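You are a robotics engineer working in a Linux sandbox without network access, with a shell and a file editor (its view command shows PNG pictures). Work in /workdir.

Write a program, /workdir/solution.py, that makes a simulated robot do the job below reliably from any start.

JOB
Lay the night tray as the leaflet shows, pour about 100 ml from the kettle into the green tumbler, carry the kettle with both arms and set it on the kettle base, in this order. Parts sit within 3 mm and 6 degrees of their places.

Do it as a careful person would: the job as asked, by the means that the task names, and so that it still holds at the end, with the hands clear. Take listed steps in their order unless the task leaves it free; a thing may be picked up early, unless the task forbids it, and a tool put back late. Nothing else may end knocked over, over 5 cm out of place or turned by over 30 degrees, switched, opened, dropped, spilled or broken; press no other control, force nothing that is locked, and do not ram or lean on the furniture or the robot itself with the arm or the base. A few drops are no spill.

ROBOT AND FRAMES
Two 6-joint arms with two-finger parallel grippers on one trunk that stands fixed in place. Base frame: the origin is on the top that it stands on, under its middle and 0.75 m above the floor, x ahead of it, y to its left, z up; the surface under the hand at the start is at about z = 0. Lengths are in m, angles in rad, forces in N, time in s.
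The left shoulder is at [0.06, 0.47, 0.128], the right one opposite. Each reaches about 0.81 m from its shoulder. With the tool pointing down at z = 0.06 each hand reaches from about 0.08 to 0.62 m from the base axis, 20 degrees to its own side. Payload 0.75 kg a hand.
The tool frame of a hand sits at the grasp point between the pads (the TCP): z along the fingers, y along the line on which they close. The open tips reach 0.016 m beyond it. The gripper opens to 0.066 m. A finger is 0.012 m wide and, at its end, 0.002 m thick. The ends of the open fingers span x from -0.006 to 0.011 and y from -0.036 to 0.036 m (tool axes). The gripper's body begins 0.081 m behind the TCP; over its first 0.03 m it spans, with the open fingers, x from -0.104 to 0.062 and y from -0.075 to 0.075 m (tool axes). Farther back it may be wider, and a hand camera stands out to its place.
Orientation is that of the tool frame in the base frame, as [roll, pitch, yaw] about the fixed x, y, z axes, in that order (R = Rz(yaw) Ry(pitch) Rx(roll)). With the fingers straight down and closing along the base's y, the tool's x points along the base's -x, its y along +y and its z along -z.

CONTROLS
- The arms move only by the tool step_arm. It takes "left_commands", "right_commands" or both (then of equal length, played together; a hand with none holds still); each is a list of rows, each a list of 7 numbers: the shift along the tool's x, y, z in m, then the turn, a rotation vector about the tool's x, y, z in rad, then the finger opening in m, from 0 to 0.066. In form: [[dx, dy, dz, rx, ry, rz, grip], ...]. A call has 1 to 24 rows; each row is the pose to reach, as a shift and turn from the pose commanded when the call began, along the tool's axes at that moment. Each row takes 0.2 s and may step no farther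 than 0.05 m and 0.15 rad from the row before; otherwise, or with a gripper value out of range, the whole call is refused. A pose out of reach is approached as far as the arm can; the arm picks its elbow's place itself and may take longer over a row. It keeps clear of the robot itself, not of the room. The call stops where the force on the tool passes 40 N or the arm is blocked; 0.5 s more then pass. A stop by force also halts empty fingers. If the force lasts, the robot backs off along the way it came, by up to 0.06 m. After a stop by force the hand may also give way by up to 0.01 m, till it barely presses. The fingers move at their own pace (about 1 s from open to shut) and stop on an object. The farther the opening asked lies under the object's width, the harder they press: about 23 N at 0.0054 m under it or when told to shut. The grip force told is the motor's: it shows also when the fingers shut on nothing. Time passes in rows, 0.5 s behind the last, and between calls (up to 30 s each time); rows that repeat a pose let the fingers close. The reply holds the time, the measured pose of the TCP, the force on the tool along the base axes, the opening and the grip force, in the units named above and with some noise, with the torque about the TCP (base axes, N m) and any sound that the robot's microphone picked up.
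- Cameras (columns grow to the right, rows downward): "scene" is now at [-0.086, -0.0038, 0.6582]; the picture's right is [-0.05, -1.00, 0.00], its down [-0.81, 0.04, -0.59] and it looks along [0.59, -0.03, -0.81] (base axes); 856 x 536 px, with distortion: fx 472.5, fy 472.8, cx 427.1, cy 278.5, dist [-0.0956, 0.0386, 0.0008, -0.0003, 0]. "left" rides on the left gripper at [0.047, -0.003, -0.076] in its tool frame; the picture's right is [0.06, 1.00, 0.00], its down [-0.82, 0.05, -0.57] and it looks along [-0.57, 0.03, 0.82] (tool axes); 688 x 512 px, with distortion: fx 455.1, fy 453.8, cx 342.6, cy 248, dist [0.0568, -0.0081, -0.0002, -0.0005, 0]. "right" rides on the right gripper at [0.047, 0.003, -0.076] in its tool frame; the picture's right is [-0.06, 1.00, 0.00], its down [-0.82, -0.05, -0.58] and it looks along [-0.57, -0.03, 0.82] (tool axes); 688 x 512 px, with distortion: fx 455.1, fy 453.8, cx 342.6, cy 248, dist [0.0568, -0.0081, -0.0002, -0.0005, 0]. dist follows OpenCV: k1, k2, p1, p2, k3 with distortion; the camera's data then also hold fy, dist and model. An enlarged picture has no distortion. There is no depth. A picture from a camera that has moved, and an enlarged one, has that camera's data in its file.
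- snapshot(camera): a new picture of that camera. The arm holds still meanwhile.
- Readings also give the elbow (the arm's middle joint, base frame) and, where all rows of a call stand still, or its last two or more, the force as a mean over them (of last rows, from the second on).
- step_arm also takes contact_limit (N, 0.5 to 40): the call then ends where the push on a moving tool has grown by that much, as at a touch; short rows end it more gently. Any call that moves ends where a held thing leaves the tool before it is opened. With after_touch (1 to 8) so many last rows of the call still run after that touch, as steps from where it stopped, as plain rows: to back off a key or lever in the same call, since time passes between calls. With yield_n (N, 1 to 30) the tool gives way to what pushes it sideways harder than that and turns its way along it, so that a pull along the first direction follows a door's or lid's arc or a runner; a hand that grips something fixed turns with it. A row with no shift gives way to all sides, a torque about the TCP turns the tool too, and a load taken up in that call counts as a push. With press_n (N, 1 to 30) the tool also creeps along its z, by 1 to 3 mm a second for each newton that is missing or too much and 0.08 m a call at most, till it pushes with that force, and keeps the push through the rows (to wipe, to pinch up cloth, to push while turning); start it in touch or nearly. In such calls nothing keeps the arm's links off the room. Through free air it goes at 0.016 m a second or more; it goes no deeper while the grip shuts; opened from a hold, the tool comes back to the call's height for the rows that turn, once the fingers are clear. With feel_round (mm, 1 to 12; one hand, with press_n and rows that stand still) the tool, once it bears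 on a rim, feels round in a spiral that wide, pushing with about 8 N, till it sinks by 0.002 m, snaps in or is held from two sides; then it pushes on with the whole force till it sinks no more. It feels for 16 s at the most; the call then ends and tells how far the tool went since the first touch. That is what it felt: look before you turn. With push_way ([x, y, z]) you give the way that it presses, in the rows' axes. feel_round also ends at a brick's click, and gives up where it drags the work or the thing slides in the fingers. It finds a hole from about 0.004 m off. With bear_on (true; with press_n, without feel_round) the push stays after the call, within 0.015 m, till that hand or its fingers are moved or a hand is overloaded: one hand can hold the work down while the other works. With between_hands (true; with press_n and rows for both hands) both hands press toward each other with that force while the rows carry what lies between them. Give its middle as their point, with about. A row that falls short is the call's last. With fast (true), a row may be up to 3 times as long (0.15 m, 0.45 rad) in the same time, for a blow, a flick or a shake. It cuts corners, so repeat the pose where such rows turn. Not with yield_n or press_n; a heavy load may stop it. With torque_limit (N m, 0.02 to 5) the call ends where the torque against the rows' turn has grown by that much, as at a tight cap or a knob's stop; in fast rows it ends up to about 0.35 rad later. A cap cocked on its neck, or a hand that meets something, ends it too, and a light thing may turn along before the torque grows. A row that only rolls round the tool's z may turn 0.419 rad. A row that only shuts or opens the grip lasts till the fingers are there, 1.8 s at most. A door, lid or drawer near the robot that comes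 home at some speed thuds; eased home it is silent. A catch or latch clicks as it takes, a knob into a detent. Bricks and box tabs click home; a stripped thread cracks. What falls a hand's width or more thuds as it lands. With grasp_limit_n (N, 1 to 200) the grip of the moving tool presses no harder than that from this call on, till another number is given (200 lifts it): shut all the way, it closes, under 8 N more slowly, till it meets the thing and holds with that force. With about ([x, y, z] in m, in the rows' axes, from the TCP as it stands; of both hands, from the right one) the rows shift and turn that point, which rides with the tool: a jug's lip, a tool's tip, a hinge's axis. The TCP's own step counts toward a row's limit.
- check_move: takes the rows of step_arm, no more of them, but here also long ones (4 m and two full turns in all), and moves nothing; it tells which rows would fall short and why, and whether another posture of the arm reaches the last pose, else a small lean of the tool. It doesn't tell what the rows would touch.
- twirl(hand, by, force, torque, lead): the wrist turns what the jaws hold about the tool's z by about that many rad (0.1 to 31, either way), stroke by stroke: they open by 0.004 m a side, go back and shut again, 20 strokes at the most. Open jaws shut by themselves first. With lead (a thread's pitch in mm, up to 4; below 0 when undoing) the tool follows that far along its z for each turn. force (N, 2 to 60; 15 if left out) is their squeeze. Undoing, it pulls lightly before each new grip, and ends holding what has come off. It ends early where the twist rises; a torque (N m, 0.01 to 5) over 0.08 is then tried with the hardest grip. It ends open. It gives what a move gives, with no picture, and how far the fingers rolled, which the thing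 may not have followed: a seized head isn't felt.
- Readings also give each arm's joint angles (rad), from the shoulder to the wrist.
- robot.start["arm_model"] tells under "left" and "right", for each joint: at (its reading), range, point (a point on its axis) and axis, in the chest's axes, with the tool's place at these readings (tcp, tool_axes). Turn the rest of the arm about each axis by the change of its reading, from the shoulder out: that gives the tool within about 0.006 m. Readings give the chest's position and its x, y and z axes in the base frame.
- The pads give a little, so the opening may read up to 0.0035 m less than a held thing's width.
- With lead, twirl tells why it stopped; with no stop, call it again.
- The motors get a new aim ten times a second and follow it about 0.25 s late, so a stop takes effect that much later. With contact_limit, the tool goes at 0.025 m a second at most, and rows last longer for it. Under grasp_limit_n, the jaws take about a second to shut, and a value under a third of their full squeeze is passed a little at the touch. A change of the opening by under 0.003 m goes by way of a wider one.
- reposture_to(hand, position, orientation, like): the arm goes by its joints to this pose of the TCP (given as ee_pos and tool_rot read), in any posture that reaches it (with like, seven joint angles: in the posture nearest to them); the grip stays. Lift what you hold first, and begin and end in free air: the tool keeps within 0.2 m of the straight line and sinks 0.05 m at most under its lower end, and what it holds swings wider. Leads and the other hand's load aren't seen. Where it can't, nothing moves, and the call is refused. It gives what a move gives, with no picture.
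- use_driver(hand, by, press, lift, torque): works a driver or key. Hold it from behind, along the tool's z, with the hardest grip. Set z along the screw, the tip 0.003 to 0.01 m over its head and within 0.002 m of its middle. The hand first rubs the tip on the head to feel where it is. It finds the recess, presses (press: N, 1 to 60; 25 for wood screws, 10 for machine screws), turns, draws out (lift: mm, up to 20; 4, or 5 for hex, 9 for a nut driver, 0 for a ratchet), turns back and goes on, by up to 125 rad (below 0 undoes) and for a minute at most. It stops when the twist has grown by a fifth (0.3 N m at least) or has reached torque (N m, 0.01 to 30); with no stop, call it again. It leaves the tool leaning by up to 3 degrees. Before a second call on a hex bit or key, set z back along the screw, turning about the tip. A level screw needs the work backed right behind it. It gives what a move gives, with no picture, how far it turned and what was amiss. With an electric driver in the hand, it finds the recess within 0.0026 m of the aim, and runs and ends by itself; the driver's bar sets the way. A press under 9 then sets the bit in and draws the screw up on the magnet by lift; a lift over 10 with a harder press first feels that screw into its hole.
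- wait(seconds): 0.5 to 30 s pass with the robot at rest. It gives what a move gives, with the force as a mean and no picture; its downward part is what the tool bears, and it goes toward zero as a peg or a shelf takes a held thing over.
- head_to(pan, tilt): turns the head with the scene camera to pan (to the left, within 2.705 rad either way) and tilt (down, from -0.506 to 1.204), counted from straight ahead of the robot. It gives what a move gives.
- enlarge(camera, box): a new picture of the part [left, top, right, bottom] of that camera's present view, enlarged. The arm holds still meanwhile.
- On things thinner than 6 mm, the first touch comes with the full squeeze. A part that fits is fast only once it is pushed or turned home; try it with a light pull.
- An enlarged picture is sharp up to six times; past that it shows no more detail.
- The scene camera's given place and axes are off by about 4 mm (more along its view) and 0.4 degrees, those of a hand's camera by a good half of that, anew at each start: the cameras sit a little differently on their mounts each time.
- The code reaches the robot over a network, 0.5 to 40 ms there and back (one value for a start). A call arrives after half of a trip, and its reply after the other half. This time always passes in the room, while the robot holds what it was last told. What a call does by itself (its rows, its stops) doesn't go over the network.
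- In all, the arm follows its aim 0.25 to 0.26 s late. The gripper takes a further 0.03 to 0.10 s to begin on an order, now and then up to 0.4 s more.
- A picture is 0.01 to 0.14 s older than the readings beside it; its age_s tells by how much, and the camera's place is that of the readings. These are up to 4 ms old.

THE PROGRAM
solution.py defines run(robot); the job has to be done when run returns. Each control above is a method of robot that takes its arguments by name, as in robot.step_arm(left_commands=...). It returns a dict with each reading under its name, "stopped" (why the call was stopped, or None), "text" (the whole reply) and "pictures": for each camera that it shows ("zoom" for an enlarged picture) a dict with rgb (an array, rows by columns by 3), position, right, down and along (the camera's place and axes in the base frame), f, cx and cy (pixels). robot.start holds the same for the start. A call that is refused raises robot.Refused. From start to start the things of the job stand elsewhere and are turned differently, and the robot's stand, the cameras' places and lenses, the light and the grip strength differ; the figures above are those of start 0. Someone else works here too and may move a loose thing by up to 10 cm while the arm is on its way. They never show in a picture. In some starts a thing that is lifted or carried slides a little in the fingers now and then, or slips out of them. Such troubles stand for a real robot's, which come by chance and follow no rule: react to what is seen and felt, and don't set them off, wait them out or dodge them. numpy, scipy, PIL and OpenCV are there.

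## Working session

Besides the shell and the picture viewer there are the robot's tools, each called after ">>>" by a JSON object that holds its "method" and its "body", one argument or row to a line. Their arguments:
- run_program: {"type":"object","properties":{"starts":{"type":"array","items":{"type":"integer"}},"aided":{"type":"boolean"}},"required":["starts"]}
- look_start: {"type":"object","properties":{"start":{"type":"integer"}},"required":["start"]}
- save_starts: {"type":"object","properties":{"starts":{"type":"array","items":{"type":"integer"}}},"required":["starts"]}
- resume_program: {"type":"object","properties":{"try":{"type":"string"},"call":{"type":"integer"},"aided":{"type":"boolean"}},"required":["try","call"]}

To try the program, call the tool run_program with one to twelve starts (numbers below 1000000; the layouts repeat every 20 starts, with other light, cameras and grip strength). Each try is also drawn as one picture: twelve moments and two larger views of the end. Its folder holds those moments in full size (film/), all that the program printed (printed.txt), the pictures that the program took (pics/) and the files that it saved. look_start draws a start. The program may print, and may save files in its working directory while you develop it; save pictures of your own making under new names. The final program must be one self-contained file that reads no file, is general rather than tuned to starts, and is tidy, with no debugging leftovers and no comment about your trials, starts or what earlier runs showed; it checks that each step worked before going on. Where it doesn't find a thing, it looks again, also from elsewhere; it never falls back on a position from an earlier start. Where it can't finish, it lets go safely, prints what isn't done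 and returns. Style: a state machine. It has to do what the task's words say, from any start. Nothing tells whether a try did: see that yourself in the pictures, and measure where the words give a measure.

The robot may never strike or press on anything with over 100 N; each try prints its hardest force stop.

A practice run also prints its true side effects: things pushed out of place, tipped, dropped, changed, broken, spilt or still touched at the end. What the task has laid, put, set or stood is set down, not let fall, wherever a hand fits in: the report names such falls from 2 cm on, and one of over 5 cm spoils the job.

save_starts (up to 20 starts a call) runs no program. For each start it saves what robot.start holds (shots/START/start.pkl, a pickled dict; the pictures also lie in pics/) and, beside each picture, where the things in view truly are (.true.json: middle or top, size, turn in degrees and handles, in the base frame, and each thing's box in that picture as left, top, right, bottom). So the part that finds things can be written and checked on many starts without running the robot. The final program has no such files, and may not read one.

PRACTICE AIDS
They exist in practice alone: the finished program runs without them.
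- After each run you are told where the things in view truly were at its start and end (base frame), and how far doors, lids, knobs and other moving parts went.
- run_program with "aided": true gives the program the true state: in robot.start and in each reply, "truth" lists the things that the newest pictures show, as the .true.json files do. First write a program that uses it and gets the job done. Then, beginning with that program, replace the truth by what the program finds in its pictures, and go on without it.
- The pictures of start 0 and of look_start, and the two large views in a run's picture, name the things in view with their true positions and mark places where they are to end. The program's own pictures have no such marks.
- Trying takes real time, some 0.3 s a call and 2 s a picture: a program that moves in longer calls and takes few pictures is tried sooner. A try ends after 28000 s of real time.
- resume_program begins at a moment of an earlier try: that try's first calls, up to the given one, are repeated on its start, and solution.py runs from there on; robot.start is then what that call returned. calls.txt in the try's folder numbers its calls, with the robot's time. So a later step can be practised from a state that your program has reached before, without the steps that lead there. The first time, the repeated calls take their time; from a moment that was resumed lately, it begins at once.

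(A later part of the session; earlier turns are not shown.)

```bash
cd /workdir && cat dev/tr.sh && cat dev/trace.py && cat src/b_robot.py
```

```text
#!/bin/bash
# tr.sh run from to
awk -v a=$2 -v b=${3:-99999} '$1>=a && $1<=b' /workdir/runs/$1*/trace.txt | sed -e 's/  */ /g' -e 's/\[ /[/g' -e 's/ \]/]/g' -e 's/ w0.00//' -e 's/ real[0-9]* cpu[0-9]*//' -e 's/np.float64(\([0-9.]\{5\}\)[0-9]*)/\1/' -e 's/(array(//' | awk '!(/ match card q/ && $1==last){print} {last=/ match card q/?$1:0}' | cut -c1-170


# ======== development wrapper (not part of the final program)
import pickle, time, traceback, os, io, sys
np.set_printoptions(precision=1, suppress=True, linewidth=200)
RESUME = None
class Proxy:
    def __init__(s, robot): s.robot, s.n, s.start, s.Refused, s.clock, s.truth, s.calls = robot, 0, robot.start, robot.Refused, 0, None, []
    def __getattr__(s, name):
        def call(**kw):
            s.n += 1
            try: r = getattr(s.robot, name)(**kw)
            except s.robot.Refused as e:
                note(f'   REFUSED {name} {e}'); raise
            s.clock = r.get('clock', s.clock); s.truth = r.get('truth', s.truth)
            s.calls.append((s.n, name, kw, {k: v for k, v in r.items() if k != 'pictures'},
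                            {a.side: dict(aim=a.aim.copy(), trim=a.trim.copy(), way=a.way.copy(), load=a.load.copy(), told=a.told.copy()) for a in TR['job'].rig.arms} if 'job' in TR else None))
            if r.get('stopped'): note(f"   STOP {r['stopped']}")
            if r.get('sound') or 'thud' in r.get('text', ''): note('   SOUND ' + str(r.get('sound') or r['text'][-200:]))
            return r
        return call
TR = {}
def note(*a):
    with open('trace.txt', 'a') as f: print(f"{TR['px'].n:4d}", *a, file=f)
class Pk(pickle.Pickler):
    def persistent_id(s, o):
        if isinstance(o, Proxy): return ('robot',)
        if isinstance(o, type) and globals().get(o.__name__) is o and o.__module__ == Job.__module__: return ('class', o.__name__)
        if isinstance(o, Shape): return ('class', next(k for k, v in globals().items() if v is o))
        if isinstance(o, View):
            return ('view', o.file, {k: v for k, v in o.__dict__.items() if k not in ('rgb', 'blurs', 'hidden', 'robot')}, np.packbits(o.hidden), np.packbits(o.robot))
        if isinstance(o, dict) and 'pictures' in o: return ('dict', {k: v for k, v in o.items() if k != 'pictures'})
class Unpk(pickle.Unpickler):
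    robot = None
    def persistent_load(s, p):
        if p[0] == 'robot': return s.robot
        if p[0] == 'class': return globals()[p[1]]
        if p[0] == 'dict': return p[1]
        v = View.__new__(View); v.__dict__.update(p[2]); v.blurs = {}
        v.rgb = cv2.imread(p[1])[:, :, ::-1].astype(np.float32); h, w = v.rgb.shape[:2]
        v.hidden, v.robot = (np.unpackbits(m)[:h * w].reshape(h, w).copy() for m in p[3:])
        return v
def dump(o, name):
    os.makedirs('st', exist_ok=True)
    with open(f'st/{name}.pkl', 'wb') as f: Pk(f).dump(o)
def undump(path, robot=None):
    u = Unpk(open(path, 'rb')); u.robot = robot; return u.load()
def overlay(tag, thing, found, views):
    os.makedirs('ov', exist_ok=True); ims = []
    for k, view in enumerate(views):
        im = np.clip(view.rgb[:, :, ::-1] * min(2.5, 130 / view.rgb.mean()), 0, 255).astype(np.uint8).copy()
        im[view.hidden > 0] = im[view.hidden > 0] * 0.75 + np.uint8([40, 0, 40])
        for u in view.outline(thing.shape, shift(found.state[6 + 3 * k:9 + 3 * k]) @ found.pose)[1]:
            if abs(u).max() < 1e4: cv2.circle(im, (int(u[0] * 16), int(u[1] * 16)), 20, (0, 255, 0), -1, cv2.LINE_AA, 4)
        ims.append(im[:512])
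    im = np.hstack(ims); cv2.putText(im, f"{TR['px'].n} {tag} {thing.name} q{found.quality:.2f}", (4, 26), 0, .9, (0, 255, 255), 2)
    cv2.imwrite(f"ov/{TR['px'].n:04d}_{tag}_{thing.name.split()[-1]}.jpg", im)
def off(a, b):
    w = untwist(inverse(a) @ b); return f'{w[:3] * 1e3}mm {w[3:] / DEG}deg'
def install():
    look = Eyes.look
    def look2(s, arm=None, box=None):
        v = look(s, arm, box)
        os.makedirs('vw', exist_ok=True); v.file = os.path.abspath(f"vw/{TR['px'].n:04d}.png")
        cv2.imwrite(v.file, v.rgb[:, :, ::-1].astype(np.uint8), [cv2.IMWRITE_PNG_COMPRESSION, 1]); v.truth = TR['px'].truth; return v
    Eyes.look = look2
    depth = [0]
    def spy(name, get):
        f = getattr(Eyes, name)
        def g(s, thing, *a, **k):
            before = thing.pose; top = not depth[0]
            if top and name != 'confirm': dump((s, thing, a, k), f"f{TR['px'].n:04d}_{name}_{thing.name.split()[-1]}")
            depth[0] += 1
            try: m = f(s, thing, *a, **k)
            finally: depth[0] -= 1
            if name == 'match': TR['q'] = m.quality
            if top and name == 'confirm':
                if not m and before is not None: note(f'   not confirmed: {thing.name} q{TR["q"]:.2f}')
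            elif top:
                note(f"   {name} {thing.name} q{m.quality:.2f} w{m.worth:.2f} seen{m.seen * 1e3:.0f}", off(before, m.pose) if before is not None else (placed(m.pose, thing.shape.middle) * 1e3, f'lean{lean(m.pose) / DEG:.0f}'))
                overlay(name[6:] or name, thing, m, m.views)
            return m
        setattr(Eyes, name, g)
    for name in ('match', 'match_near', 'measure', 'match_from_afar', 'match_before_hand', 'match_held', 'confirm', 'match_seated', 'match_resting'):
        if name == 'match_near':
            def quiet(s, *a, f=Eyes.match_near, **k):
                depth[0] += 1
                try: return f(s, *a, **k)
                finally: depth[0] -= 1
            Eyes.match_near = quiet
        else: spy(name, None)
    settle = Rig.settle
    def settle2(s, arm, tool, *a, **k):
        n = TR['px'].n; r = settle(s, arm, tool, *a, **k); note(f"   settle {TR['px'].n - n} calls", (origin(arm.tool()) - origin(tool)) * 1e3, untwist(arm.tool() @ inverse(tool))[3:] / DEG); return r
    Rig.settle = settle2
    grip = Rig.set_grip
    def grip2(s, arms, *a, **k):
        r = grip(s, arms, *a, **k); note('   grip', a, [f"{x.width * 1e3:.1f} {s.reply[x.side + '_gripper_force']}N" for x in arms]); return r
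    Rig.set_grip = grip2
    cmove = Carrier.move
    def cmove2(s, stage, *a, **k):
        n = TR['px'].n; r = cmove(s, stage, *a, **k); rep = s.rig.reply
        tr = [(o['centre'], o['yaw'], o['tilt']) for o in TR['px'].truth or [] if o['name'] == 'kettle']
        note(f"   carry {stage:.1f} felt{lean(s.felt()) / DEG:.1f} t{rep['clock']:.1f} miss", (s.misses() * 1e3).ravel().round(0), 'off', (s.offsets * 1e3).ravel().round(0), 'w', [round(x.width * 1e3, 1) for x in s.rig.arms],
             'F', np.r_[rep['left_contact_force'], rep['right_contact_force']].round(0), tr or ''); return r
    Carrier.move = cmove2
    flow, level, blue = Gauge.shows_flow, Gauge.level, Gauge.blueness
    def flow2(a, b):
        c = np.abs(a - b)[np.isfinite(a - b)]; r = flow(a, b)
        note(f"   flow {r} seen{c.size / a.size:.2f} q25 {np.quantile(c, .25):.4f} n", [int((c > t).sum()) for t in (.04, .06, .08, .12)]); return r
    def level2(s, b):
        r = level(s, b); note(f"   level {r * 1e3:.0f} {millilitres(r):.0f}ml t{TR['px'].clock:.1f}"); return r
    def blue2(s):
        b = blue(s); os.makedirs('bl', exist_ok=True); np.save(f"bl/{TR['px'].n:04d}.npy", b.astype(np.float16)); return b
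    Gauge.shows_flow, Gauge.level, Gauge.blueness = staticmethod(flow2), level2, blue2
    plan = plan_pour
    def plan2(*a):
        r = plan(*a); note(f'   pour turn{r[0].turn / DEG:.0f}', [(g[:3, 3] * 1e3, g[:3, 2] * 10, round(p, 2)) for g, p in r[1:]]); return r
    globals()['plan_pour'] = plan2
    move = Planner.move
    def move2(s, part, *a, **k):
        m = move(s, part, *a, **k)
        note(f'   plan {part.name}', m and f"{m.arm.side} cost{m.cost:.1f} final{int(m.is_final)} lean{180 - lean(m.start @ m.grasp) / DEG:.0f}>{180 - lean(m.goal @ m.grasp) / DEG:.0f} h{m.grasp[2, 3] * 1e3:.0f} roll{untwist(m.roll)[3] / DEG:.0f} from{origin(m.start) * 1e3} to{origin(m.goal) * 1e3}"); return m
    Planner.move = move2
    for state in State:
        if state is State.DONE: continue
        def wrapped(s, f=getattr(Job, state.name.lower()), state=state):
            px = TR['px']; dump((state.name, s), f's{px.n:04d}_{state.name.lower()}')
            note(f"{state.name} {s.part.name if s.part else ''} clock{px.clock:.0f} real{time.time() - TR['t0']:.0f} cpu{time.process_time():.0f}")
            try: return f(s)
            except Trouble as e:
                note('   TROUBLE', e); raise
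        setattr(Job, state.name.lower(), wrapped)
def run(robot):
    TR.update(px=Proxy(robot), t0=time.time()); install(); px = TR['px']
    try:
        if RESUME:
            name, job = undump(RESUME, px); px.n = int(os.path.basename(RESUME)[1:5]); job.state = State[name]
            if 'patch' in globals(): patch(job)
        else: job = Job(px)
        TR['job'] = job
        job.run()
    except Exception:
        note(traceback.format_exc()); print(traceback.format_exc()[-700:])
    finally:
        pickle.dump(px.calls, open('calls.pkl', 'wb')); note(f"END clock{px.clock:.0f} real{time.time() - TR['t0']:.0f} cpu{time.process_time():.0f}")

# ---------------------------------------------------------------------------------- the arms

UPPER_ARM, FOREARM, HAND = mm(59.55, 0, 300), 0.3, 0.1997
REACH = 0.594
JOINT_LOW = np.array([-2.0, -1.1, 0.25, -2.85, 0.22, -3.0])
JOINT_HIGH = np.array([2.0, 1.18, 2.75, 2.85, 2.14, 3.0])
OPEN = 0.066

# A joint rests off its aim by its give times its load, and trails it by its drag.
GIVE = mm(6.3, 2.3, 1.6, 14, 10, 70)
DRAG = mm(0.8, 4.5, 1.2, 1.2, 1.5, 1.0)
DRAG_BY_LOAD = mm(0.5, 1.2, 0.8, 1, 1, 0)

# Cuts through a finger in mm: z, least x, greatest x, inner y and outer y beyond the half opening.
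FINGER = np.array([(16, -4, 9, 0, 2), (5, -8, 11, 1, 7), (-6, -12, 13, 2, 13), (-19, -18, 16, 3, 20),
                   (-34, -25, 19, 5, 26), (-52, -33, 28, 7, 28), (-77, -33, 28, 7, 28)]) * MM
HAND_SOLIDS = [block(68, 150, -103, -77, x=-4), block(20, 20, -98, -78, x=53),
               block(82, 56, -142, -98, x=-79)]
HAND_HULL = [block(60, 122, -77, 16)] + HAND_SOLIDS
HAND_POINTS = np.vstack([solid.points(0.03) for solid in HAND_SOLIDS])
TRUNK = [drum(22, 0, 700), drum(45, 0, 30)] + [
    solid.at(shift([0.06, y, 0])) for y in (-0.47, 0.47) for solid in (drum(115, 0, 20), drum(65, 0, 160))]


def fingers(opening):
    """Corner points of both fingers in the tool frame, as [finger, cut, corner]."""
    z, x0, x1, inner, outer = FINGER.T
    one = np.stack([np.stack([x, y + opening / 2, z], -1) for x in (x0, x1) for y in (inner, outer)], 1)
    return np.stack([one, one * [1, -1, 1]])


def finger_points(opening):
    """Points on the outside of both fingers."""
    cuts = fingers(opening)
    cuts = np.concatenate([cuts, (cuts[:, 1:] + cuts[:, :-1]) / 2], 1)
    return np.concatenate([cuts, cuts[:, :, 1::2].mean(2, keepdims=True)], 2).reshape(-1, 3)


def camera_pose(picture):
    """The camera's frame: x to the right, y downward and z along its view."""
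    return frame(np.array(picture["position"]), picture["along"], picture["down"])


def ideal_links(q):
    """The frames of the six joints and of the tool, seen from the shoulder."""
    waist = spin(Z, q[..., 0])
    upper = waist @ spin(Y, q[..., 1])
    fore = upper @ shift(UPPER_ARM) @ spin(Y, q[..., 2] - math.pi / 2)
    rolled = fore @ shift(FOREARM * X) @ spin(X, q[..., 3])
    bent = rolled @ spin(Y, q[..., 4])
    hand = bent @ spin(X, q[..., 5])
    tool = hand @ shift(HAND * X) @ spin(Y, math.pi / 2)
    return np.stack([waist, upper, fore, rolled, bent, hand, tool], -3)


def ideal_joints(tool):
    """The joint angles that bring the tool there (wrist bent downward), and the arm's stretch."""
    wrist = origin(tool) - HAND * tool[..., :3, 2]
    upper, stretch = norm(UPPER_ARM), norm(wrist)
    crook = math.atan2(UPPER_ARM[0], UPPER_ARM[2])
    at_shoulder = np.arccos(np.clip((upper ** 2 + stretch ** 2 - FOREARM ** 2) / (2 * upper * stretch), -1, 1))
    at_elbow = np.arccos(np.clip((upper ** 2 + FOREARM ** 2 - stretch ** 2) / (2 * upper * FOREARM), -1, 1))
    q0 = heading(wrist)
    q1 = np.arccos(wrist[..., 2] / stretch) - at_shoulder - crook
    q2 = math.pi - at_elbow + crook
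    m = spin(Y, math.pi / 2 - q1 - q2) @ spin(Z, -q0) @ tool @ spin(Y, -math.pi / 2)
    return np.stack([q0, q1, q2, np.arctan2(m[..., 1, 0], -m[..., 2, 0]), np.arccos(np.clip(m[..., 0, 0], -1, 1)),
                     np.arctan2(m[..., 0, 1], m[..., 0, 2])], -1), stretch


class Arm:
    """One arm: what its motors read, where it truly is, and what it was last told."""

    def __init__(self, side):
        self.side = side
        self.sign = 1 if side == "right" else -1
        self.shoulder = shift([0.06, -0.47 * self.sign, 0.128])
        self.errors = np.zeros(18)  # of the joints' zeros, of the arm's mount and of its camera's mount
        self.q = self.reading = self.mount = self.told = self.aim = None
        self.way = np.ones(6)
        self.trim = np.zeros(6)
        self.load = np.zeros(3)
        self.grip = self.width = OPEN
        self.is_calibrated = False

    def read(self, reply):
        angles = np.array(reply[self.side + "_joint angles"])
        self.q = angles[[0, 1, 3, 4, 5, 6]] * [self.sign, 1, 1, self.sign, 1, self.sign]
        self.refine(shift(reply[self.side + "_ee_pos"]) @ spin(
            Rotation.from_euler("xyz", reply[self.side + "_tool_rot"]).as_rotvec()))
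        self.width = reply[self.side + "_grip_width"]

    def refine(self, reading):
        """The tool's pose is read more finely than the joints."""
        self.reading = reading
        exact = ideal_joints(inverse(self.shoulder) @ reading)[0]
        if np.abs(exact - self.q).max() < 0.03:
            self.q = exact

    def ideal_tool(self, q):
        return self.shoulder @ ideal_links(q)[..., 6, :, :]

    def links(self, q, errors=None):
        errors = self.errors if errors is None else errors
        return self.shoulder @ twist(errors[6:12]) @ ideal_links(q + errors[:6])

    def tool(self, q=None):
        return self.links(self.q if q is None else q)[..., 6, :, :]

    def camera(self, q, errors=None):
        errors = self.errors if errors is None else errors
        return self.links(q, errors)[..., 6, :, :] @ self.mount @ twist(errors[12:])

    def solids(self):
        """The arm as it stands, from the fingers to the upper arm."""
        links = self.links(self.q)
        shoulder, elbow, wrist, tip = origin(links)[[0, 2, 3, 6]]
        limbs = [drum(38, 0, norm(b - a) / MM).at(frame(a, b - a, links[0, :3, 1]))
                 for a, b in ((wrist, (wrist + tip) / 2), (elbow, wrist), (shoulder, elbow))]
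        return [solid.at(links[6]) for solid in HAND_HULL] + limbs

    def hulls(self):
        """Sets of points whose convex hulls cover the arm."""
        tips = placed(self.tool(), fingers(self.width).reshape(-1, 3)).reshape(2, -1, 3)
        return [*tips] + [solid.points() for solid in self.solids()[1:]]

    def solve(self, tool):
        """Joint readings for true tool poses, and how far (rad) they keep from the arm's limits."""
        q, stretch = ideal_joints(inverse(self.shoulder @ twist(self.errors[6:12])) @ tool)
        q = q - self.errors[:6]
        room = np.minimum(q - JOINT_LOW, JOINT_HIGH - q).min(-1)
        elbow_out = -np.sin(q[..., 1] + 0.2) * np.sin(q[..., 0]) * self.sign * 0.3
        return q, np.minimum.reduce([room, (REACH - stretch) * 10, (0.09 - elbow_out) * 10])

    def gaps(self, q, tips, solids, keep_out=()):
        """How far the arm, and points that ride with its tool, keep from the solids and the desk.

        Only those points may enter what the arm has to keep out of."""
        links = self.links(q)
        shoulder, elbow, wrist, tip = (origin(links[..., k, :, :])[..., None, :] for k in (0, 2, 3, 6))
        limbs = [a + (b - a) * np.linspace(start, end, count)[:, None] for a, b, start, end, count in
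                 ((wrist, tip, 0, 0.36, 3), (elbow, wrist, 0, 0.88, 8), (shoulder, elbow, 0.55, 0.85, 3))]
        tool, avoided = links[..., 6, :, :], [*solids, *keep_out]
        return np.minimum.reduce([
            np.minimum(clearance(points, others, radius), points[..., 2].min(-1) - radius) for points, others, radius in
            ((placed(tool, tips), solids, 0.0), (placed(tool, HAND_POINTS), avoided, 0.005),
             (np.concatenate(limbs, -2), avoided, 0.045))])

    def torques(self, q, load):
        """What the arm's weight and a load on its tool put on each joint."""
        links = np.moveaxis(self.links(q), -3, 0)
        at = origin(links)
        axes = np.array([links[k, ..., :3, axis] for k, axis in enumerate((2, 1, 1, 0, 1, 0))])
        torque = dot(np.cross(at[6] - at[:6], load), axes)
        for start, end, share, weight, joints in ((1, 2, 0.74, 7.8, 2), (2, 3, 0.49, 10.9, 3), (3, 6, 0.52, 11, 5)):
            middle = at[start] + share * (at[end] - at[start])
            torque[:joints] += dot(np.cross(middle - at[:joints], -weight * Z), axes[:joints])
        return np.moveaxis(torque, 0, -1)

    def command(self, q):
        """The pose to ask for so that the soft joints go on to q."""
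        moved = np.abs(q - self.aim) > 0.0015
        self.way = np.where(moved, np.sign(q - self.aim), self.way)
        self.aim = np.where(moved, q, self.aim)
        torque = self.torques(q, self.load)
        return self.ideal_tool(q + self.trim - GIVE * torque + self.way * (DRAG + DRAG_BY_LOAD * np.abs(torque)))

    def line(self, tool, step, start=None):
        """Joint readings along the straight way to a tool pose, in steps of about this length."""
        start = self.tool(self.aim) if start is None else start
        way = untwist(inverse(start) @ tool)
        count = max(1, math.ceil(max(norm(way[:3]), 0.2 * norm(way[3:])) / step))
        q, room = self.solve(between(start, tool, count))
        if room.min() < -0.1:
            raise Trouble(f"the {self.side} arm cannot reach along that line")
        return list(q)


class Rig:
    """Moves the arms along lists of joint readings."""

    def __init__(self, robot):
        self.robot = robot
        self.left, self.right = self.arms = Arm("left"), Arm("right")
        self.take(robot.start)
        for arm in self.arms:
            arm.told, arm.aim = arm.reading, arm.q
            arm.mount = inverse(arm.reading) @ camera_pose(robot.start["pictures"][arm.side])

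    def take(self, reply):
        self.reply = reply
        for arm in self.arms:
            arm.read(reply)

    def wait(self, seconds):
        self.take(self.robot.wait(seconds=seconds))

    def reposture(self, arm, q):
        """Goes by the joints; afterwards the commanded pose is known exactly."""
        pose = arm.ideal_tool(q)
        like = np.insert(q * [arm.sign, 1, 1, arm.sign, 1, arm.sign], 2, 0.0)
        self.take(self.robot.reposture_to(
            hand=arm.side, position=origin(pose).tolist(), like=like.tolist(),
            orientation=Rotation.from_matrix(pose[:3, :3]).as_euler("xyz").tolist()))
        arm.told, arm.aim = pose, q

    def play(self, paths, **options):
        """Runs {arm: list of joint readings}, one a row; the lists are equally long."""
        arms = list(paths)
        poses = [[arm.told for arm in arms]]
        for step in zip(*paths.values()):
            targets = [arm.command(q) for arm, q in zip(arms, step)]
            ways = untwist(inverse(np.array(poses[-1])) @ np.array(targets))
            count = 1 + int(max(norm(ways[:, :3]).max() / 0.048, norm(ways[:, 3:]).max() / 0.14))
            poses += zip(*(between(a, b, count) for a, b in zip(poses[-1], targets)))
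        poses = np.array(poses[1:])
        for part in np.array_split(poses, math.ceil(len(poses) / 24)):
            rows = {}
            for k, arm in enumerate(arms):
                steps = untwist(inverse(arm.told) @ part[:, k])
                rows[arm.side + "_commands"] = np.c_[steps, np.full(len(steps), arm.grip)].tolist()
                arm.told = part[-1, k]
            self.take(self.robot.step_arm(**rows, **options))
            if self.reply["stopped"]:
                for arm in arms:
                    arm.told, arm.aim = arm.reading, arm.q
                raise Trouble(self.reply["stopped"])

    def slide(self, arm, tool, step=0.012, **options):
        """Moves the tool straight to a pose."""
        self.play({arm: arm.line(tool, step)}, **options)

    def settle(self, arm, tool, back, tolerance=0.0013):
        """Moves the tool to a pose, and comes anew from a step back until it no longer ends off to one side."""
        for attempt in range(4):
            if attempt:
                self.slide(arm, shift(back) @ tool, 0.006)
            self.slide(arm, tool, 0.003 if norm(origin(arm.tool()) - origin(tool)) < 0.02 else 0.006)
            miss = origin(arm.tool()) - origin(tool)
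            short = unit(back) * dot(miss, unit(back))
            arm.trim += 0.6 * (arm.solve(shift(short) @ tool)[0] - arm.q).clip(-0.03, 0.03)
            if norm(miss - short) < tolerance:
                break

    def swing(self, goals):
        """Moves {arm: joint readings} evenly by the joints, starting and ending gently."""
        span = max(np.abs((q - arm.aim) * [1.6, 1.6, 1.2, 0.8, 0.9, 0.7]).max() for arm, q in goals.items())
        share = np.linspace(0, 1, 3 + int(span / 0.075))[1:]
        share -= 0.12 * np.sin(2 * math.pi * share)
        for arm in goals:
            arm.trim *= 0
        self.play({arm: [arm.aim + s * (q - arm.aim) for s in share] for arm, q in goals.items()})

    def set_grip(self, arms, opening, **options):
        """Moves only the fingers, and waits till they are there."""
        for arm in arms:
            arm.grip = opening
        rows = {arm.side + "_commands": [[0, 0, 0, 0, 0, 0, opening]] * 3 for arm in arms}
        self.take(self.robot.step_arm(**rows, **options))
        for _ in range(4):
            before = [arm.width for arm in arms]
            self.wait(0.5)
            if max(abs(arm.width - width) for arm, width in zip(arms, before)) < 0.0006:
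                break
```

```bash
cd /workdir && cat src/i_kettle.py src/g_planner.py
```

```text
# ---------------------------------------------------------------------------------- carrying the kettle

KETTLE_MIDDLE, KETTLE_WEIGHT, RIM = mm(3, 0, 80), 10.5, mm(0, 0, 110)
KETTLE_POINTS = np.vstack([circle(24) * np.interp(z, *np.array(KETTLE_WALL).T[1::-1]) * MM + z * MM * Z
                           for z in np.linspace(15, 189, 10)] + [SPOUT, mm(-66, 0, 162), mm(0, 0, 15), mm(122, 0, 60)])
# Places on the handle, and the way that it runs there. The left hand takes the top, the right one the lower part.
HANDLE_PLACES = {"left": [(mm(68, 0, 188), X)],
                 "right": [(mm(118, 0, 100), unit(mm(-12, 0, -99))), (mm(113, 0, 80), unit(mm(-33, 0, -94)))]}
# For each hand: swings about the handle and pitches (degrees), and the share of the tilt that its pads let pass.
GRIP_CHOICES = {"left": (range(-10, 11, 10), range(-50, 11, 10), np.arange(0, 0.7, 0.15)),
                "right": (range(-40, 41, 10), range(-50, 11, 10), np.arange(0.15, 1.0, 0.15))}
MOST_TORQUE = 16.0  # that a shoulder can still lift
STRIDES = mm(14, 16, 28, 50, 40, 50)  # how far each joint goes in a row

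# A stage of the course is the kettle's tilt in degrees; the stages below 0 lift it straight off its base.
ON_BASE, LIFTED, READY, LAST_POUR = -10, 0, 40, 84
STAGES = np.r_[2 * ON_BASE, LIFTED:LAST_POUR + 1:4]


class Course:
    """The kettle's way from its base until it pours into a tumbler, as low as the things on the desk allow."""

    def __init__(self, rest, rim, turn, solids):
        self.turn = turn
        share = np.clip(STAGES / READY, 0, 1)
        share -= 0.1 * np.sin(2 * math.pi * share)
        facing = spin(Z, turn * share) @ turning(rest)
        poses = facing @ spin(Y, -np.maximum(STAGES, 0) * DEG)
        poured = shift(rim + 0.008 * facing[:, :3, 0]) @ poses @ shift(-SPOUT)
        start, ready = placed(rest, KETTLE_MIDDLE), placed(poured[STAGES == READY][0], KETTLE_MIDDLE)
        carried = shift(start + share[:, None] * (ready - start) * [1, 1, 0]) @ poses @ shift(-KETTLE_MIDDLE)
        poses = np.where(STAGES[:, None, None] < READY, carried, poured)
        rises = np.arange(0.022, 0.2, 0.004)
        points = placed(shift(rises[:, None, None] * Z) @ poses, KETTLE_POINTS)
        is_free = (clearance(points, solids, most=0.03) > 0.02) & (points[..., 2].min(-1) > 0.03)
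        heights = poses[:, 2, 3] + np.where(is_free, 0, rises[:, None]).max(0) + 0.004
        heights = np.maximum(heights, poses[:, 2, 3] + rises[0])
        middles = heights + turned(poses, KETTLE_MIDDLE)[:, 2]
        is_carried = STAGES <= READY
        eased = (middles[is_carried] - 0.005 * np.abs(STAGES[:, None] - STAGES[is_carried])).max(1)
        poses[2:, 2, 3] = (heights + np.maximum(eased - middles, 0))[2:]
        poses[:2] = shift([-0.025 * Z, 0.025 * Z]) @ rest
        self.knots = poses @ shift(KETTLE_MIDDLE)

    def pose(self, stage):
        place = np.asarray(np.interp(stage, STAGES, np.arange(len(STAGES))))
        k = np.minimum(place.astype(int), len(STAGES) - 2)
        way = untwist(inverse(self.knots[k]) @ self.knots[k + 1])
        return self.knots[k] @ twist((place - k)[..., None] * way) @ shift(-KETTLE_MIDDLE)


def pivoted(grip, pivot, stage):
    """A hand's pose on the kettle. The pads let the handle pivot, so the hand need not tilt all the way."""
    return grip @ spin(Y, pivot * np.maximum(stage, 0) * DEG)


def hand_loads(kettle, upper, lower):
    """What the kettle puts on two points of its handle."""
    span, weight = turned(kettle, lower - upper), -KETTLE_WEIGHT * Z
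    moment = np.cross(turned(kettle, KETTLE_MIDDLE - upper), weight)
    on_lower = (np.cross(moment, span) + 0.5 * dot(weight, span)[..., None] * span) / dot(span, span)[..., None]
    return weight - on_lower, on_lower


def handle_grips(side, kettle):
    """The grips that a hand can have without touching more than the handle: poses, pivots and costs."""
    rows = []
    for (point, along), swing, pitch, pivot, flip in itertools.product(HANDLE_PLACES[side], *GRIP_CHOICES[side], (0, 1)):
        across = turned(spin(along, swing * DEG), Y)
        pose = frame(point, np.cross(across, along), across) @ spin(Y, pitch * DEG) @ spin(Z, math.pi * flip)
        rows.append((pose, -pivot if flip else pivot, 0.8 * pivot + (swing / 35) ** 2 + 10 * point[2]))
    poses, pivots, costs = map(np.array, zip(*rows))
    held = pivoted(poses, pivots, np.array([[0], [READY], [LAST_POUR]]))
    is_clear = ((clearance(placed(held, finger_points(0.045)), kettle.body[:-2]) > -0.003)
                & (clearance(placed(held, HAND_POINTS), kettle.body) > 0.008)).all(0)
    return poses[is_clear], pivots[is_clear], costs[is_clear]


def best_grips(arm, grips, course, load, solids, sight):
    """The few grips with which an arm follows a course best, as (cost, pose, pivot, tool poses)."""
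    poses, pivots, costs = grips
    stages = np.r_[ON_BASE, ON_BASE, STAGES[2::2]]
    tools = course.pose(stages) @ pivoted(poses[:, None], pivots[:, None], stages)
    tools[:, 0] = tools[:, 0] @ shift(-0.045 * Z)
    q, room = arm.solve(tools)
    room = np.minimum(room.min(1), 0.8 - np.abs(np.diff(q, axis=1)).max((1, 2)))
    chosen = np.flatnonzero(room > 0)
    torques = arm.torques(q[chosen], load(course.pose(stages)))[..., 1]
    spare = MOST_TORQUE - torques[:, stages > READY].max(1)
    costs = costs[chosen] + 0.06 / (room[chosen] + 0.03) + 5 * np.exp(-1.2 * spare) + 0.5 * torques[:, 1]
    found = []
    for cost, k in sorted(zip(costs[spare > 0], chosen[spare > 0]))[:40]:
        gap = arm.gaps(q[k], finger_points(OPEN), solids).min()
        view = arm.gaps(q[k, stages > 60], finger_points(OPEN), [sight]).min()
        if gap > 0.008 and view > 0:
            found.append((cost + 0.015 / gap - 60 * min(view, 0.015), poses[k], pivots[k], tools[k]))
    return sorted(found, key=lambda grip: grip[0])[:8]


def plan_pour(rig, kettle, tumbler, solids, eye):
    """The best course and pair of grips that leave the head a view of the water."""
    rim, water = placed(tumbler.pose, RIM), placed(tumbler.pose, RIM / 2)
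    sight = drum(12, 30, 400).at(frame(water, eye - water, Y))
    grips, plans = [handle_grips(arm.side, kettle) for arm in rig.arms], []
    upper, lower = HANDLE_PLACES["left"][0][0], HANDLE_PLACES["right"][-1][0]
    for turn in np.arange(-30, 61, 10) * DEG:
        course = Course(kettle.pose, rim, turn, solids)
        view = clearance(placed(course.pose(np.arange(64, LAST_POUR, 6)), KETTLE_POINTS), [sight], most=0.02).min()
        if view < 0 or clearance(placed(course.pose(np.arange(2, LAST_POUR, 2)), KETTLE_POINTS), solids).min() < 0.012:
            continue
        lefts, rights = (best_grips(arm, grips[k], course, lambda poses: hand_loads(poses, upper, lower)[k], solids, sight)
                         for k, arm in enumerate(rig.arms))
        for left, right in itertools.product(lefts, rights):
            apart = clearance(placed(inverse(left[3]) @ right[3], np.vstack([finger_points(OPEN), HAND_POINTS])), HAND_HULL)
            if apart.min() > 0.012:
                plans.append((left[0] + right[0] - 40 * view + 0.3 * abs(turn), course, left[1:3], right[1:3]))
    if not plans:
        raise Trouble("no way to pour with both hands")
    return min(plans, key=lambda plan: plan[0])[1:]


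class Carrier:
    """Moves the kettle along its course with both hands, and keeps the soft arms from sagging under it."""

    def __init__(self, rig, course, *grips):
        self.rig, self.course = rig, course
        self.grips, self.pivots = map(np.array, zip(*grips))
        self.offsets = np.zeros((2, 3))
        self.stage = ON_BASE

    def tools(self, stage):
        return self.course.pose(stage) @ pivoted(self.grips, self.pivots, stage)

    def postures(self, stage):
        tools = shift(self.offsets) @ self.tools(stage)
        return np.array([arm.solve(tool)[0] for arm, tool in zip(self.rig.arms, tools)])

    def holds(self):
        return all(0.02 < arm.width < 0.05 for arm in self.rig.arms)

    def move(self, stage, share=1.0, gain=0.6):
        """Goes to a stage, bearing this share of the weight, and learns from where the hands come to rest."""
        count = 1 + int((np.abs(self.postures(stage) - self.postures(self.stage)) / STRIDES).max())
        path = np.array([self.postures(step) for step in np.linspace(self.stage, stage, count + 1)[1:]])
        for arm, load in zip(self.rig.arms, hand_loads(self.course.pose(stage), *origin(self.grips))):
            arm.load = share * load
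        self.stage = stage
        self.rig.play(dict(zip(self.rig.arms, np.swapaxes(path, 0, 1))))
        self.offsets = (self.offsets + gain * self.misses()).clip(-0.02, 0.02)

    def travel(self, stage):
        for step in np.linspace(self.stage, stage, 2 + int(abs(stage - self.stage) / 5))[1:]:
            self.move(step)

    def find_stage(self):
        """After a stop: takes the stage that is nearest to where the hands are."""
        hands = [origin(arm.tool()) for arm in self.rig.arms]
        self.stage = min(range(ON_BASE, LAST_POUR), key=lambda stage: norm(origin(self.tools(stage)) - hands).sum())

    def misses(self):
        """How far each hand is from its place, without the part that only stretches the handle."""
        wanted = origin(self.tools(self.stage))
        misses = wanted - [origin(arm.tool()) for arm in self.rig.arms]
        along = unit(wanted[1] - wanted[0])
        return misses - np.outer([-0.5, 0.5], along * ((misses[1] - misses[0]) @ along))

    def felt(self):
        """The kettle's pose as the hands tell it."""
        wanted = origin(self.tools(self.stage))
        hands = wanted - self.misses()
        swing = np.cross(unit(wanted[1] - wanted[0]), unit(hands[1] - hands[0]))
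        return shift(hands.mean(0)) @ spin(swing) @ shift(-wanted.mean(0)) @ self.course.pose(self.stage)

# ---------------------------------------------------------------------------------- planning

BACK_OFF, LIFT = 0.055, 0.04
STAGE_COST, EASY = 1.5, 3.0
ROLLS = np.array([0, -12, 12, -24, 24]) * DEG  # a part that is pinched this much askew rights itself
# The sides and the back of the desk hold the room's own things; hands and arms keep out of there.
CLUTTER = [Solid(mm(150, -900, 0), mm(700, -360, 81)), Solid(mm(450, -900, 0), mm(700, -570, 215)),
           Solid(mm(310, 250, 0), mm(700, 900, 102)), Solid(mm(310, 350, 0), mm(700, 900, 210)),
           Solid(mm(620, -900, 0), mm(900, 900, 900))]
FREE_DESK = np.array([(x, y, 0) for x in np.arange(0.1, 0.41, 0.025) for y in np.arange(-0.28, 0.21, 0.025)])
DETOURS = np.array([(aside, inward, up) for up in (0, 0.03, 0.07, 0.12, 0.19, 0.28)
                    for aside, inward in ((0, 0), (0, 0.06), (0, 0.13), (0.07, 0.02), (-0.07, 0.02))][1:])

Move = collections.namedtuple("Move", "cost arm start grasp roll goal is_final")


def hand_down(arm, x, side, z, pitch=0):
    return arm.solve(frame(np.array([x, -side * arm.sign, z]), -Z, Y) @ spin(Y, pitch * DEG))[0]


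def parked(arm):
    return hand_down(arm, 0.22, 0.38, 0.33)


class Planner:
    """Chooses grasps and ways that keep clear of all that is known to be there."""

    def __init__(self, rig, things):
        self.rig, self.things = rig, things

    def obstacles(self, arm=None, leave_out=()):
        solids = [solid for thing in self.things if thing not in leave_out for solid in thing.solids()]
        return solids + TRUNK + [solid for other in self.rig.arms if arm and other is not arm for solid in other.solids()]

    def route(self, arm, goal, held=None):
        """Postures that lead to a goal by the joints: straight if that is free, else by way of others."""
        tips = finger_points(arm.width)
        if held:
            tips = np.vstack([tips, placed(inverse(arm.tool()) @ held.pose, held.points)])
        solids = self.obstacles(arm, [held]) + CLUTTER[-1:]
        nodes = [arm.aim, goal, parked(arm)]
        for tool in arm.tool(np.array(nodes[:2])):
            inward = frame(np.zeros(3), Z, (origin(arm.shoulder) - origin(tool)) * [1, 1, 0])
            q, room = arm.solve(shift(turned(inward, DETOURS)) @ tool)
            nodes += list(q[room > 0])
        nodes = np.array(nodes)
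        tcps, gaps = origin(arm.tool(nodes)), arm.gaps(nodes, tips, solids, CLUTTER)
        lengths = np.abs(nodes[:, None] - nodes).max(-1) + 3 * norm(tcps[:, None] - tcps) + 0.15

        @functools.cache
        def least_gap(a, b):
            share = np.linspace(0, 1, 2 + int(lengths[a, b] / 0.06))[:, None]
            return arm.gaps(nodes[a] + share * (nodes[b] - nodes[a]), tips, solids, CLUTTER).min()

        for margin in (0.045, 0.025, 0.012, 0.005):
            needs = np.minimum(margin, np.r_[gaps[:2] - 0.003, np.full(len(nodes) - 2, margin)])
            open_legs = lengths * np.outer(gaps > needs, gaps > needs)
            for _ in range(250):
                onward = dijkstra(open_legs, indices=1, return_predecessors=True)[1]
                if onward[0] < 0:
                    break
                way = [0]
                while way[-1] != 1:
                    way.append(onward[way[-1]])
                legs = sorted(zip(way, way[1:]), key=lambda leg: gaps[list(leg)].min())
                closed = next(((a, b) for a, b in legs if least_gap(a, b) < min(needs[a], needs[b])), None)
                if not closed:
                    return nodes[way[1:]]
                open_legs[closed] = open_legs[closed[::-1]] = 0
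        raise Trouble(f"no free way for the {arm.side} arm")

    @staticmethod
    def costs(arm, part, poses, grasps, solids, rolls=(0.0,)):
        """How awkward it is to take or leave a part with each grasp, as [pose or roll, turn, grasp]."""
        tools = np.array(poses)[:, None, None] @ part.turns[:, None] @ grasps @ spin(X, rolls)[:, None, None]
        costs = np.full(tools.shape[:3], np.inf)
        chosen = (tools[..., 2, 2] < -0.2) & (np.abs(tools[..., 2, 1]) < (0.45 if len(poses) == 1 else 0.1))
        tools = tools[chosen]
        q, room = arm.solve(np.array([tools, tools @ shift(-0.4 * BACK_OFF * Z), tools @ shift(-BACK_OFF * Z),
                                      shift(LIFT * Z) @ tools]))
        room = np.minimum(room.min(0), 0.6 - np.abs(q - q[0]).max((0, 2)))
        chosen[chosen], tools, q, room = room > 0, tools[room > 0], q[:, room > 0], room[room > 0]
        if len(tools):
            tips = np.array([finger_points(opening) for opening in part.opening(grasps)])[chosen.nonzero()[2]]
            gaps = arm.gaps(q, tips, solids, CLUTTER).min(0)
            cost = (0.06 / (room + 0.05) + 0.004 / gaps + 2.5 * (1 + tools[:, 2, 2]) + 4 * tools[:, 2, 1] ** 2
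                    + 0.03 * q[0, :, 5] ** 2 + 0.4 * (clearance(placed(tools, tips), CLUTTER) < 0))
            costs[chosen] = np.where(gaps > 0.0015, cost, np.inf)
        return costs

    @staticmethod
    def stages(part, solids):
        """Poses on free spots of the desk where a part can be left and taken anew."""
        gaps = np.minimum(clearance(FREE_DESK[:, None] + 0.004 * Z, solids + CLUTTER) - part.shape.size, 0.05)
        spots = []
        while len(spots) < 8 and gaps.max() > 0.012:
            spots.append(FREE_DESK[(gaps - 0.1 * norm(FREE_DESK - [0.25, 0, 0])).argmax()])
            gaps[norm(FREE_DESK - spots[-1]) < 0.08] = -1
        stances = yaws(360 / len(part.turns), 30)
        if lean(part.pose) > 45 * DEG:
            stances = np.concatenate([stances, combined(yaws(360, 45), [spin(X, math.pi / 2)])])
        return [pose for spot in spots for pose in part.resting(spot, stances)]

    def next_move(self, part, seat, others):
        """The part and its next move; or, if others hem it in, one of them and its move out of the way."""
        move = self.move(part, seat)
        crowds = (crowd for count in (1, 2, 3) for crowd in itertools.combinations(others, count))
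        for crowd in () if move else crowds:
            if self.move(part, seat, leave_out=crowd):
                moves = [(other, self.move(other, None)) for other in crowd]
                if any(move for _, move in moves):
                    return min((pair for pair in moves if pair[1]), key=lambda pair: pair[1].cost)
        return part, move

    def move(self, part, seat, held=None, leave_out=()):
        """The next move toward a part's seat (with no seat: out of the way), or None.

        held is (arm, grasp) once the part is in a hand."""
        solids = {arm: self.obstacles(arm, [part, *leave_out]) for arm in self.rig.arms}
        seats = [] if seat is None else [seat]
        move = self.best_move(part, seats, [], held, solids)
        if (not move or move.cost > EASY) and part.can_stand:
            move = self.best_move(part, seats, self.stages(part, self.obstacles(None, [part])), held, solids)
        return move

    def best_move(self, part, seats, stages, held, solids):
        goals, best = seats + stages, None
        if not goals:
            return None
        tables = {arm: self.costs(arm, part, goals, part.grasps, solids[arm]) for arm in self.rig.arms}
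        table = np.hstack([costs.min(1) + part.grasp_costs / 2 for costs in tables.values()])
        to_come = np.r_[np.zeros(len(seats)), np.full(len(stages), np.inf if seats else 0.0)]
        for _ in range(2):
            to_come = np.minimum(to_come, STAGE_COST + (table + (table + to_come[:, None]).min(0)).min(1))
        for arm in held[:1] if held else self.rig.arms:
            if held:
                grasps, taking, to_come = held[1][None], np.zeros((1, 1, 1)), np.minimum(to_come, 50)
                leaving = self.costs(arm, part, goals, grasps, solids[arm])
            else:
                grasps, leaving, rolls = part.grasps, tables[arm], ROLLS if part.can_stand else ROLLS[:1]
                taking = self.costs(arm, part, [part.pose], grasps, solids[arm], rolls)
                taking += part.grasp_costs + 14 * rolls[:, None, None] ** 2
            total = taking.min((0, 1)) + leaving + to_come[:, None, None]
            goal, turn, chosen = np.unravel_index(total.argmin(), total.shape)
            roll, first_turn = np.unravel_index(taking[..., chosen].argmin(), taking.shape[:2])
            if total.min() < (best.cost if best else np.inf):
                best = Move(total.min(), arm, part.pose @ part.turns[first_turn], grasps[chosen], spin(X, ROLLS[roll]),
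                            goals[goal] @ part.turns[turn], goal < len(seats))
        return best
```

```bash
cd /workdir && grep -n "REACH_KETTLE" runs/016_start77/trace.txt | head -2; awk '/REACH_KETTLE/{f=1} f' runs/016_start77/trace.txt | sed -e 's/  */ /g' -e 's/\[ /[/g' -e 's/ \]/]/g' -e 's/ w0.00//' -e 's/ real[0-9]* cpu[0-9]*//' | cut -c1-260 | head -70
```

```text
233: 302 REACH_KETTLE tumbler clock493 real1063 cpu77
 302 REACH_KETTLE tumbler clock493
 302 pour turn10 [(array([68., 0., 188.]), array([1.7, 1.7, -9.7]), np.float64(0.15)), (array([113., 0., 80.]), array([-9.3, 3. , -2.]), np.float64(-0.9))]
 308 match kettle q0.45 seen2083 [-0.5 -0.3 0.8]mm [-1.3 0.1 -0.7]deg
 309 settle 1 calls [0.5 0.3 0.2] [-0.4 -0.3 -0.2]
 310 settle 1 calls [1.1 -0.7 1.2] [-0. 0.2 0.1]
 311 settle 1 calls [0. 0.7 2.4] [0.3 -0.1 0.5]
 312 settle 1 calls [1. -0.7 2.] [0.2 -0.1 -0.1]
 312 GRASP_KETTLE tumbler clock516
 314 grip (0.0,) ['39.8 32.4N', '32.5 32.6N']
 317 match kettle q0.49 seen1261 [1. 0.8 -0.9]mm [0.1 -0. 0.5]deg
 318 carry -9.0 felt1.3 t520.5 miss [0. -0. 3. -0. -0. 3.] off [0. -0. 1. -0. -0. 1.] w [39.5, 32.5] F [-4. 6. -2. 7. 6. -7.] [([0.482, 0.258, 0.108], -93.0, 0)]
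 319 carry -7.5 felt1.7 t521.4 miss [1. 2. 4. 2. 2. 4.] off [1. 1. 3. 1. 0. 3.] w [39.5, 32.5] F [-5. 8. -9. 5. 2. -6.] [([0.48, 0.256, 0.11], -93.0, 0)]
 320 carry -5.0 felt2.3 t522.1 miss [0. 2. 2. 1. -0. 3.] off [1. 2. 3. 1. 0. 4.] w [39.5, 32.5] F [-7. 10. -9. 2. -7. -5.] [([0.481, 0.257, 0.119], -93.0, 1)]
 321 carry -2.0 felt2.2 t523.1 miss [-0. 2. 1. -0. -1. 2.] off [1. 2. 4. 1. 0. 5.] w [39.5, 32.5] F [-7. 9. -6. 4. -2. -8.] [([0.482, 0.257, 0.128], -93.0, 1)]
 322 carry 0.0 felt2.3 t523.8 miss [-0. 2. 0. 0. -1. 1.] off [1. 3. 4. 1. -0. 5.] w [39.5, 32.5] F [-1. 5. -10. 3. -3. -5.] [([0.482, 0.257, 0.133], -93.0, 1)]
 325 match kettle q0.50 seen1242 [-0.1 -0.5 0.4]mm [0.3 -0.1 -0.5]deg
 325 BRING_KETTLE tumbler clock524
 327 carry 4.4 felt3.2 t526.2 miss [2. 2. 2. 3. -2. 4.] off [1. 4. 5. 3. -1. 7.] w [39.5, 32.5] F [7. -2. -4. 5. 4. -6.] [([0.472, 0.252, 0.131], -92.0, 3)]
 328 carry 8.9 felt7.8 t528.2 miss [-2. 1. 1. -1. -1. 2.] off [1. 5. 5. 3. -2. 9.] w [39.5, 32.5] F [7. -2. -5. 5. 4. -6.] [([0.459, 0.24, 0.145], -91.0, 7)]
 329 STOP stopped in row 10 (left hand): the held thing left the tool; the commanded pose is now the measured one
 329 TROUBLE stopped in row 10 (left hand): the held thing left the tool; the commanded pose is now the measured one
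 329 RECOVER tumbler clock532
 329 RETURN_KETTLE tumbler clock532
 330 carry 9.3 felt7.6 t534.5 miss [3. 5. -38. -9. 1. -34.] off [2. 8. -17. -3. -1. -12.] w [0.0, 29.1] F [-2. 4. 14. -2. -14. 2.] [([0.432, 0.223, 0.146], -65.0, 32)]
 331 STOP stopped in row 3 (left hand): the force on the tool passed its limit at 40 N (the readings are from after the stop); the commanded pose is now the measured one
 331 TROUBLE stopped in row 3 (left hand): the force on the tool passed its limit at 40 N (the readings are from after the stop); the commanded pose is now the measured one
 331 RECOVER tumbler clock536
 331 RETURN_KETTLE tumbler clock536
 332 carry 8.0 felt7.4 t538.1 miss [4. 10. -39. -12. 6. -36.] off [4. 14. -20. -10. 2. -20.] w [0.0, 27.8] F [-4. 1. 25. 1. -17. 6.] [([0.436, 0.219, 0.144], -64.0, 29)]
 333 carry 4.0 felt7.9 t539.9 miss [-1. 3. -48. -17. 7. -50.] off [4. 16. -20. -20. 7. -20.] w [0.0, 26.8] F [-1. 1. 31. 5. -19. 13.] [([0.446, 0.225, 0.144], -59.0, 30)]
 334 carry 0.0 felt7.9 t541.2 miss [-1. 0. -48. -18. 10. -52.] off [3. 16. -20. -20. 13. -20.] w [0.0, 26.5] F [0. 0. 30. 6. -19. 14.] [([0.45, 0.226, 0.143], -56.0, 30)]
 334 SET_DOWN tumbler clock541
 335 STOP stopped in row 1 (left hand): the force on the tool passed its limit at 50 N (the readings are from after the stop); the commanded pose is now the measured one
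 335 TROUBLE stopped in row 1 (left hand): the force on the tool passed its limit at 50 N (the readings are from after the stop); the commanded pose is now the measured one
 335 RECOVER tumbler clock542
 335 RETURN_KETTLE tumbler clock542
 336 carry 3.5 felt12.9 t544.0 miss [-0. -8. -1. 25. -14. 0.] off [3. 11. -20. -5. 5. -20.] w [0.0, 24.2] F [-6. 4. -3. 1. -7. 0.] [([0.387, 0.24, 0.125], -51.0, 13)]
 337 carry 0.0 felt10.1 t545.4 miss [1. -1. -1. 18. -11. 2.] off [4. 10. -20. 6. -2. -18.] w [0.0, 23.1] F [-5. 4. -3. -2. -7. 0.] [([0.395, 0.236, 0.119], -46.0, 13)]
 337 SET_DOWN tumbler clock545
 338 carry -3.0 felt7.4 t546.1 miss [0. -1. -0. 11. -8. 2.] off [4. 10. -20. 13. -7. -17.] w [0.0, 22.4] F [0. -0. 1. -2. -5. -1.] [([0.399, 0.231, 0.116], -44.0, 11)]
 339 carry -3.0 felt7.2 t546.9 miss [-1. -0. -0. 10. -7. 2.] off [3. 9. -20. 19. -11. -16.] w [0.0, 22.1] F [-5. 4. -2. -3. -1. -3.] [([0.398, 0.228, 0.115], -43.0, 11)]
 340 carry -3.0 felt3.7 t547.8 miss [1. -0. 3. 5. -4. 4.] off [4. 9. -18. 20. -13. -13.] w [0.0, 21.8] F [1. -2. 2. -4. -4. -3.] [([0.402, 0.222, 0.115], -41.0, 11)]
 341 carry -3.0 felt2.6 t548.7 miss [1. 4. 6. -1. -0. 8.] off [4. 12. -15. 20. -13. -9.] w [0.0, 21.1] F [-3. 1. 0. 6. 10. -11.] [([0.404, 0.211, 0.108], -38.0, 10)]
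 342 carry -3.0 felt2.8 t549.7 miss [0. 4. 3. -1. -1. 5.] off [5. 14. -13. 19. -14. -6.] w [0.0, 21.1] F [-0. -1. -4. 7. 11. -12.] [([0.405, 0.209, 0.107], -38.0, 10)]
 343 carry -6.0 felt0.4 t550.6 miss [0. 2. 2. -3. 1. 3.] off [5. 15. -12. 18. -13. -4.] w [0.0, 20.8] F [6. -4. 2. 3. 2. -3.] [([0.406, 0.206, 0.105], -38.0, 9)]
 344 carry -8.5 felt1.2 t551.4 miss [1. -1. -1. -2. 2. -2.] off [5. 15. -12. 17. -13. -5.] w [0.0, 20.8] F [7. -3. 2. 3. 2. -3.] [([0.405, 0.207, 0.106], -38.0, 9)]
 345 carry -10.5 felt3.4 t552.2 miss [-1. -4. -3. -1. 2. -6.] off [5. 15. -12. 17. -13. -5.] w [0.0, 20.8] F [1. 0. 2. -2. -5. -1.] [([0.403, 0.207, 0.107], -38.0, 10)]
 346 carry -12.0 felt7.2 t552.9 miss [-1. -11. -3. -1. 3. -8.] off [5. 15. -12. 17. -13. -5.] w [0.0, 20.5] F [1. -1. 2. -4. -5. -1.] [([0.403, 0.207, 0.108], -36.0, 11)]
 347 carry -12.5 felt10.4 t553.8 miss [-4. -15. -1. -4. 4. -10.] off [5. 15. -12. 17. -13. -5.] w [0.0, 20.3] F [-2. 1. -1. -2. -2. -2.] [([0.405, 0.205, 0.108], -36.0, 11)]
 347 TROUBLE a hand has lost the kettle
 347 RECOVER tumbler clock554
 347 RETURN_KETTLE tumbler clock554
 348 carry -4.5 felt1.1 t555.1 miss [-2. -1. 4. -4. 2. 3.] off [4. 14. -10. 15. -12. -3.] w [0.0, 20.0] F [0. -0. -4. 10. 12. -11.] [([0.405, 0.201, 0.106], -35.0, 9)]
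 349 carry 0.0 felt2.7 t556.0 miss [2. 3. 6. -2. -2. 9.] off [5. 16. -6. 13. -13. 2.] w [0.0, 20.0] F [0. 0. -4. 6. 5. -12.] [([0.402, 0.202, 0.106], -34.0, 9)]
 349 SET_DOWN tumbler clock556
 350 carry -3.0 felt2.5 t556.8 miss [2. 3. 1. -4. -1. 3.] off [6. 17. -6. 11. -14. 4.] w [0.0, 19.8] F [4. -2. 0. 14. 14. -12.] [([0.404, 0.2, 0.105], -35.0, 8)]
 351 carry -3.0 felt0.2 t557.6 miss [-0. 1. 5. -3. 1. 5.] off [6. 18. -3. 9. -13. 7.] w [0.0, 19.8] F [-6. 3. -2. 14. 16. -12.] [([0.404, 0.197, 0.104], -35.0, 8)]
 352 STOP stopped in row 1 (right hand): the arm was blocked; the commanded pose is now the measured one
 352 TROUBLE stopped in row 1 (right hand): the arm was blocked; the commanded pose is now the measured one
 352 RECOVER tumbler clock559
 352 RETURN_KETTLE tumbler clock559
 353 carry 0.0 felt1.3 t559.7 miss [-0. 3. 7. -3. 1. 8.] off [6. 20. 1. 7. -12. 12.] w [0.0, 19.8] F [-6. 3. -4. 9. 12. -11.] [([0.404, 0.197, 0.104], -35.0, 8)]
 353 SET_DOWN tumbler clock560
 354 carry -3.0 felt0.1 t560.5 miss [0. 0. 0. -3. 1. 1.] off [6. 20. 1. 6. -12. 12.] w [0.0, 19.8] F [6. -4. 3. 12. 14. -13.] [([0.403, 0.197, 0.104], -35.0, 8)]
 355 STOP stopped in row 1 (right hand): the arm was blocked; the commanded pose is now the measured one
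 355 TROUBLE stopped in row 1 (right hand): the arm was blocked; the commanded pose is now the measured one
 355 RECOVER tumbler clock562
 355 RETURN_KETTLE tumbler clock562
 356 carry 0.0 felt0.9 t562.8 miss [-0. 2. 4. -1. 2. 4.] off [6. 20. 4. 5. -11. 14.] w [0.0, 19.8] F [-6. 3. -4. 10. 11. -12.] [([0.402, 0.194, 0.104], -36.0, 8)]
 356 SET_DOWN tumbler clock563
```

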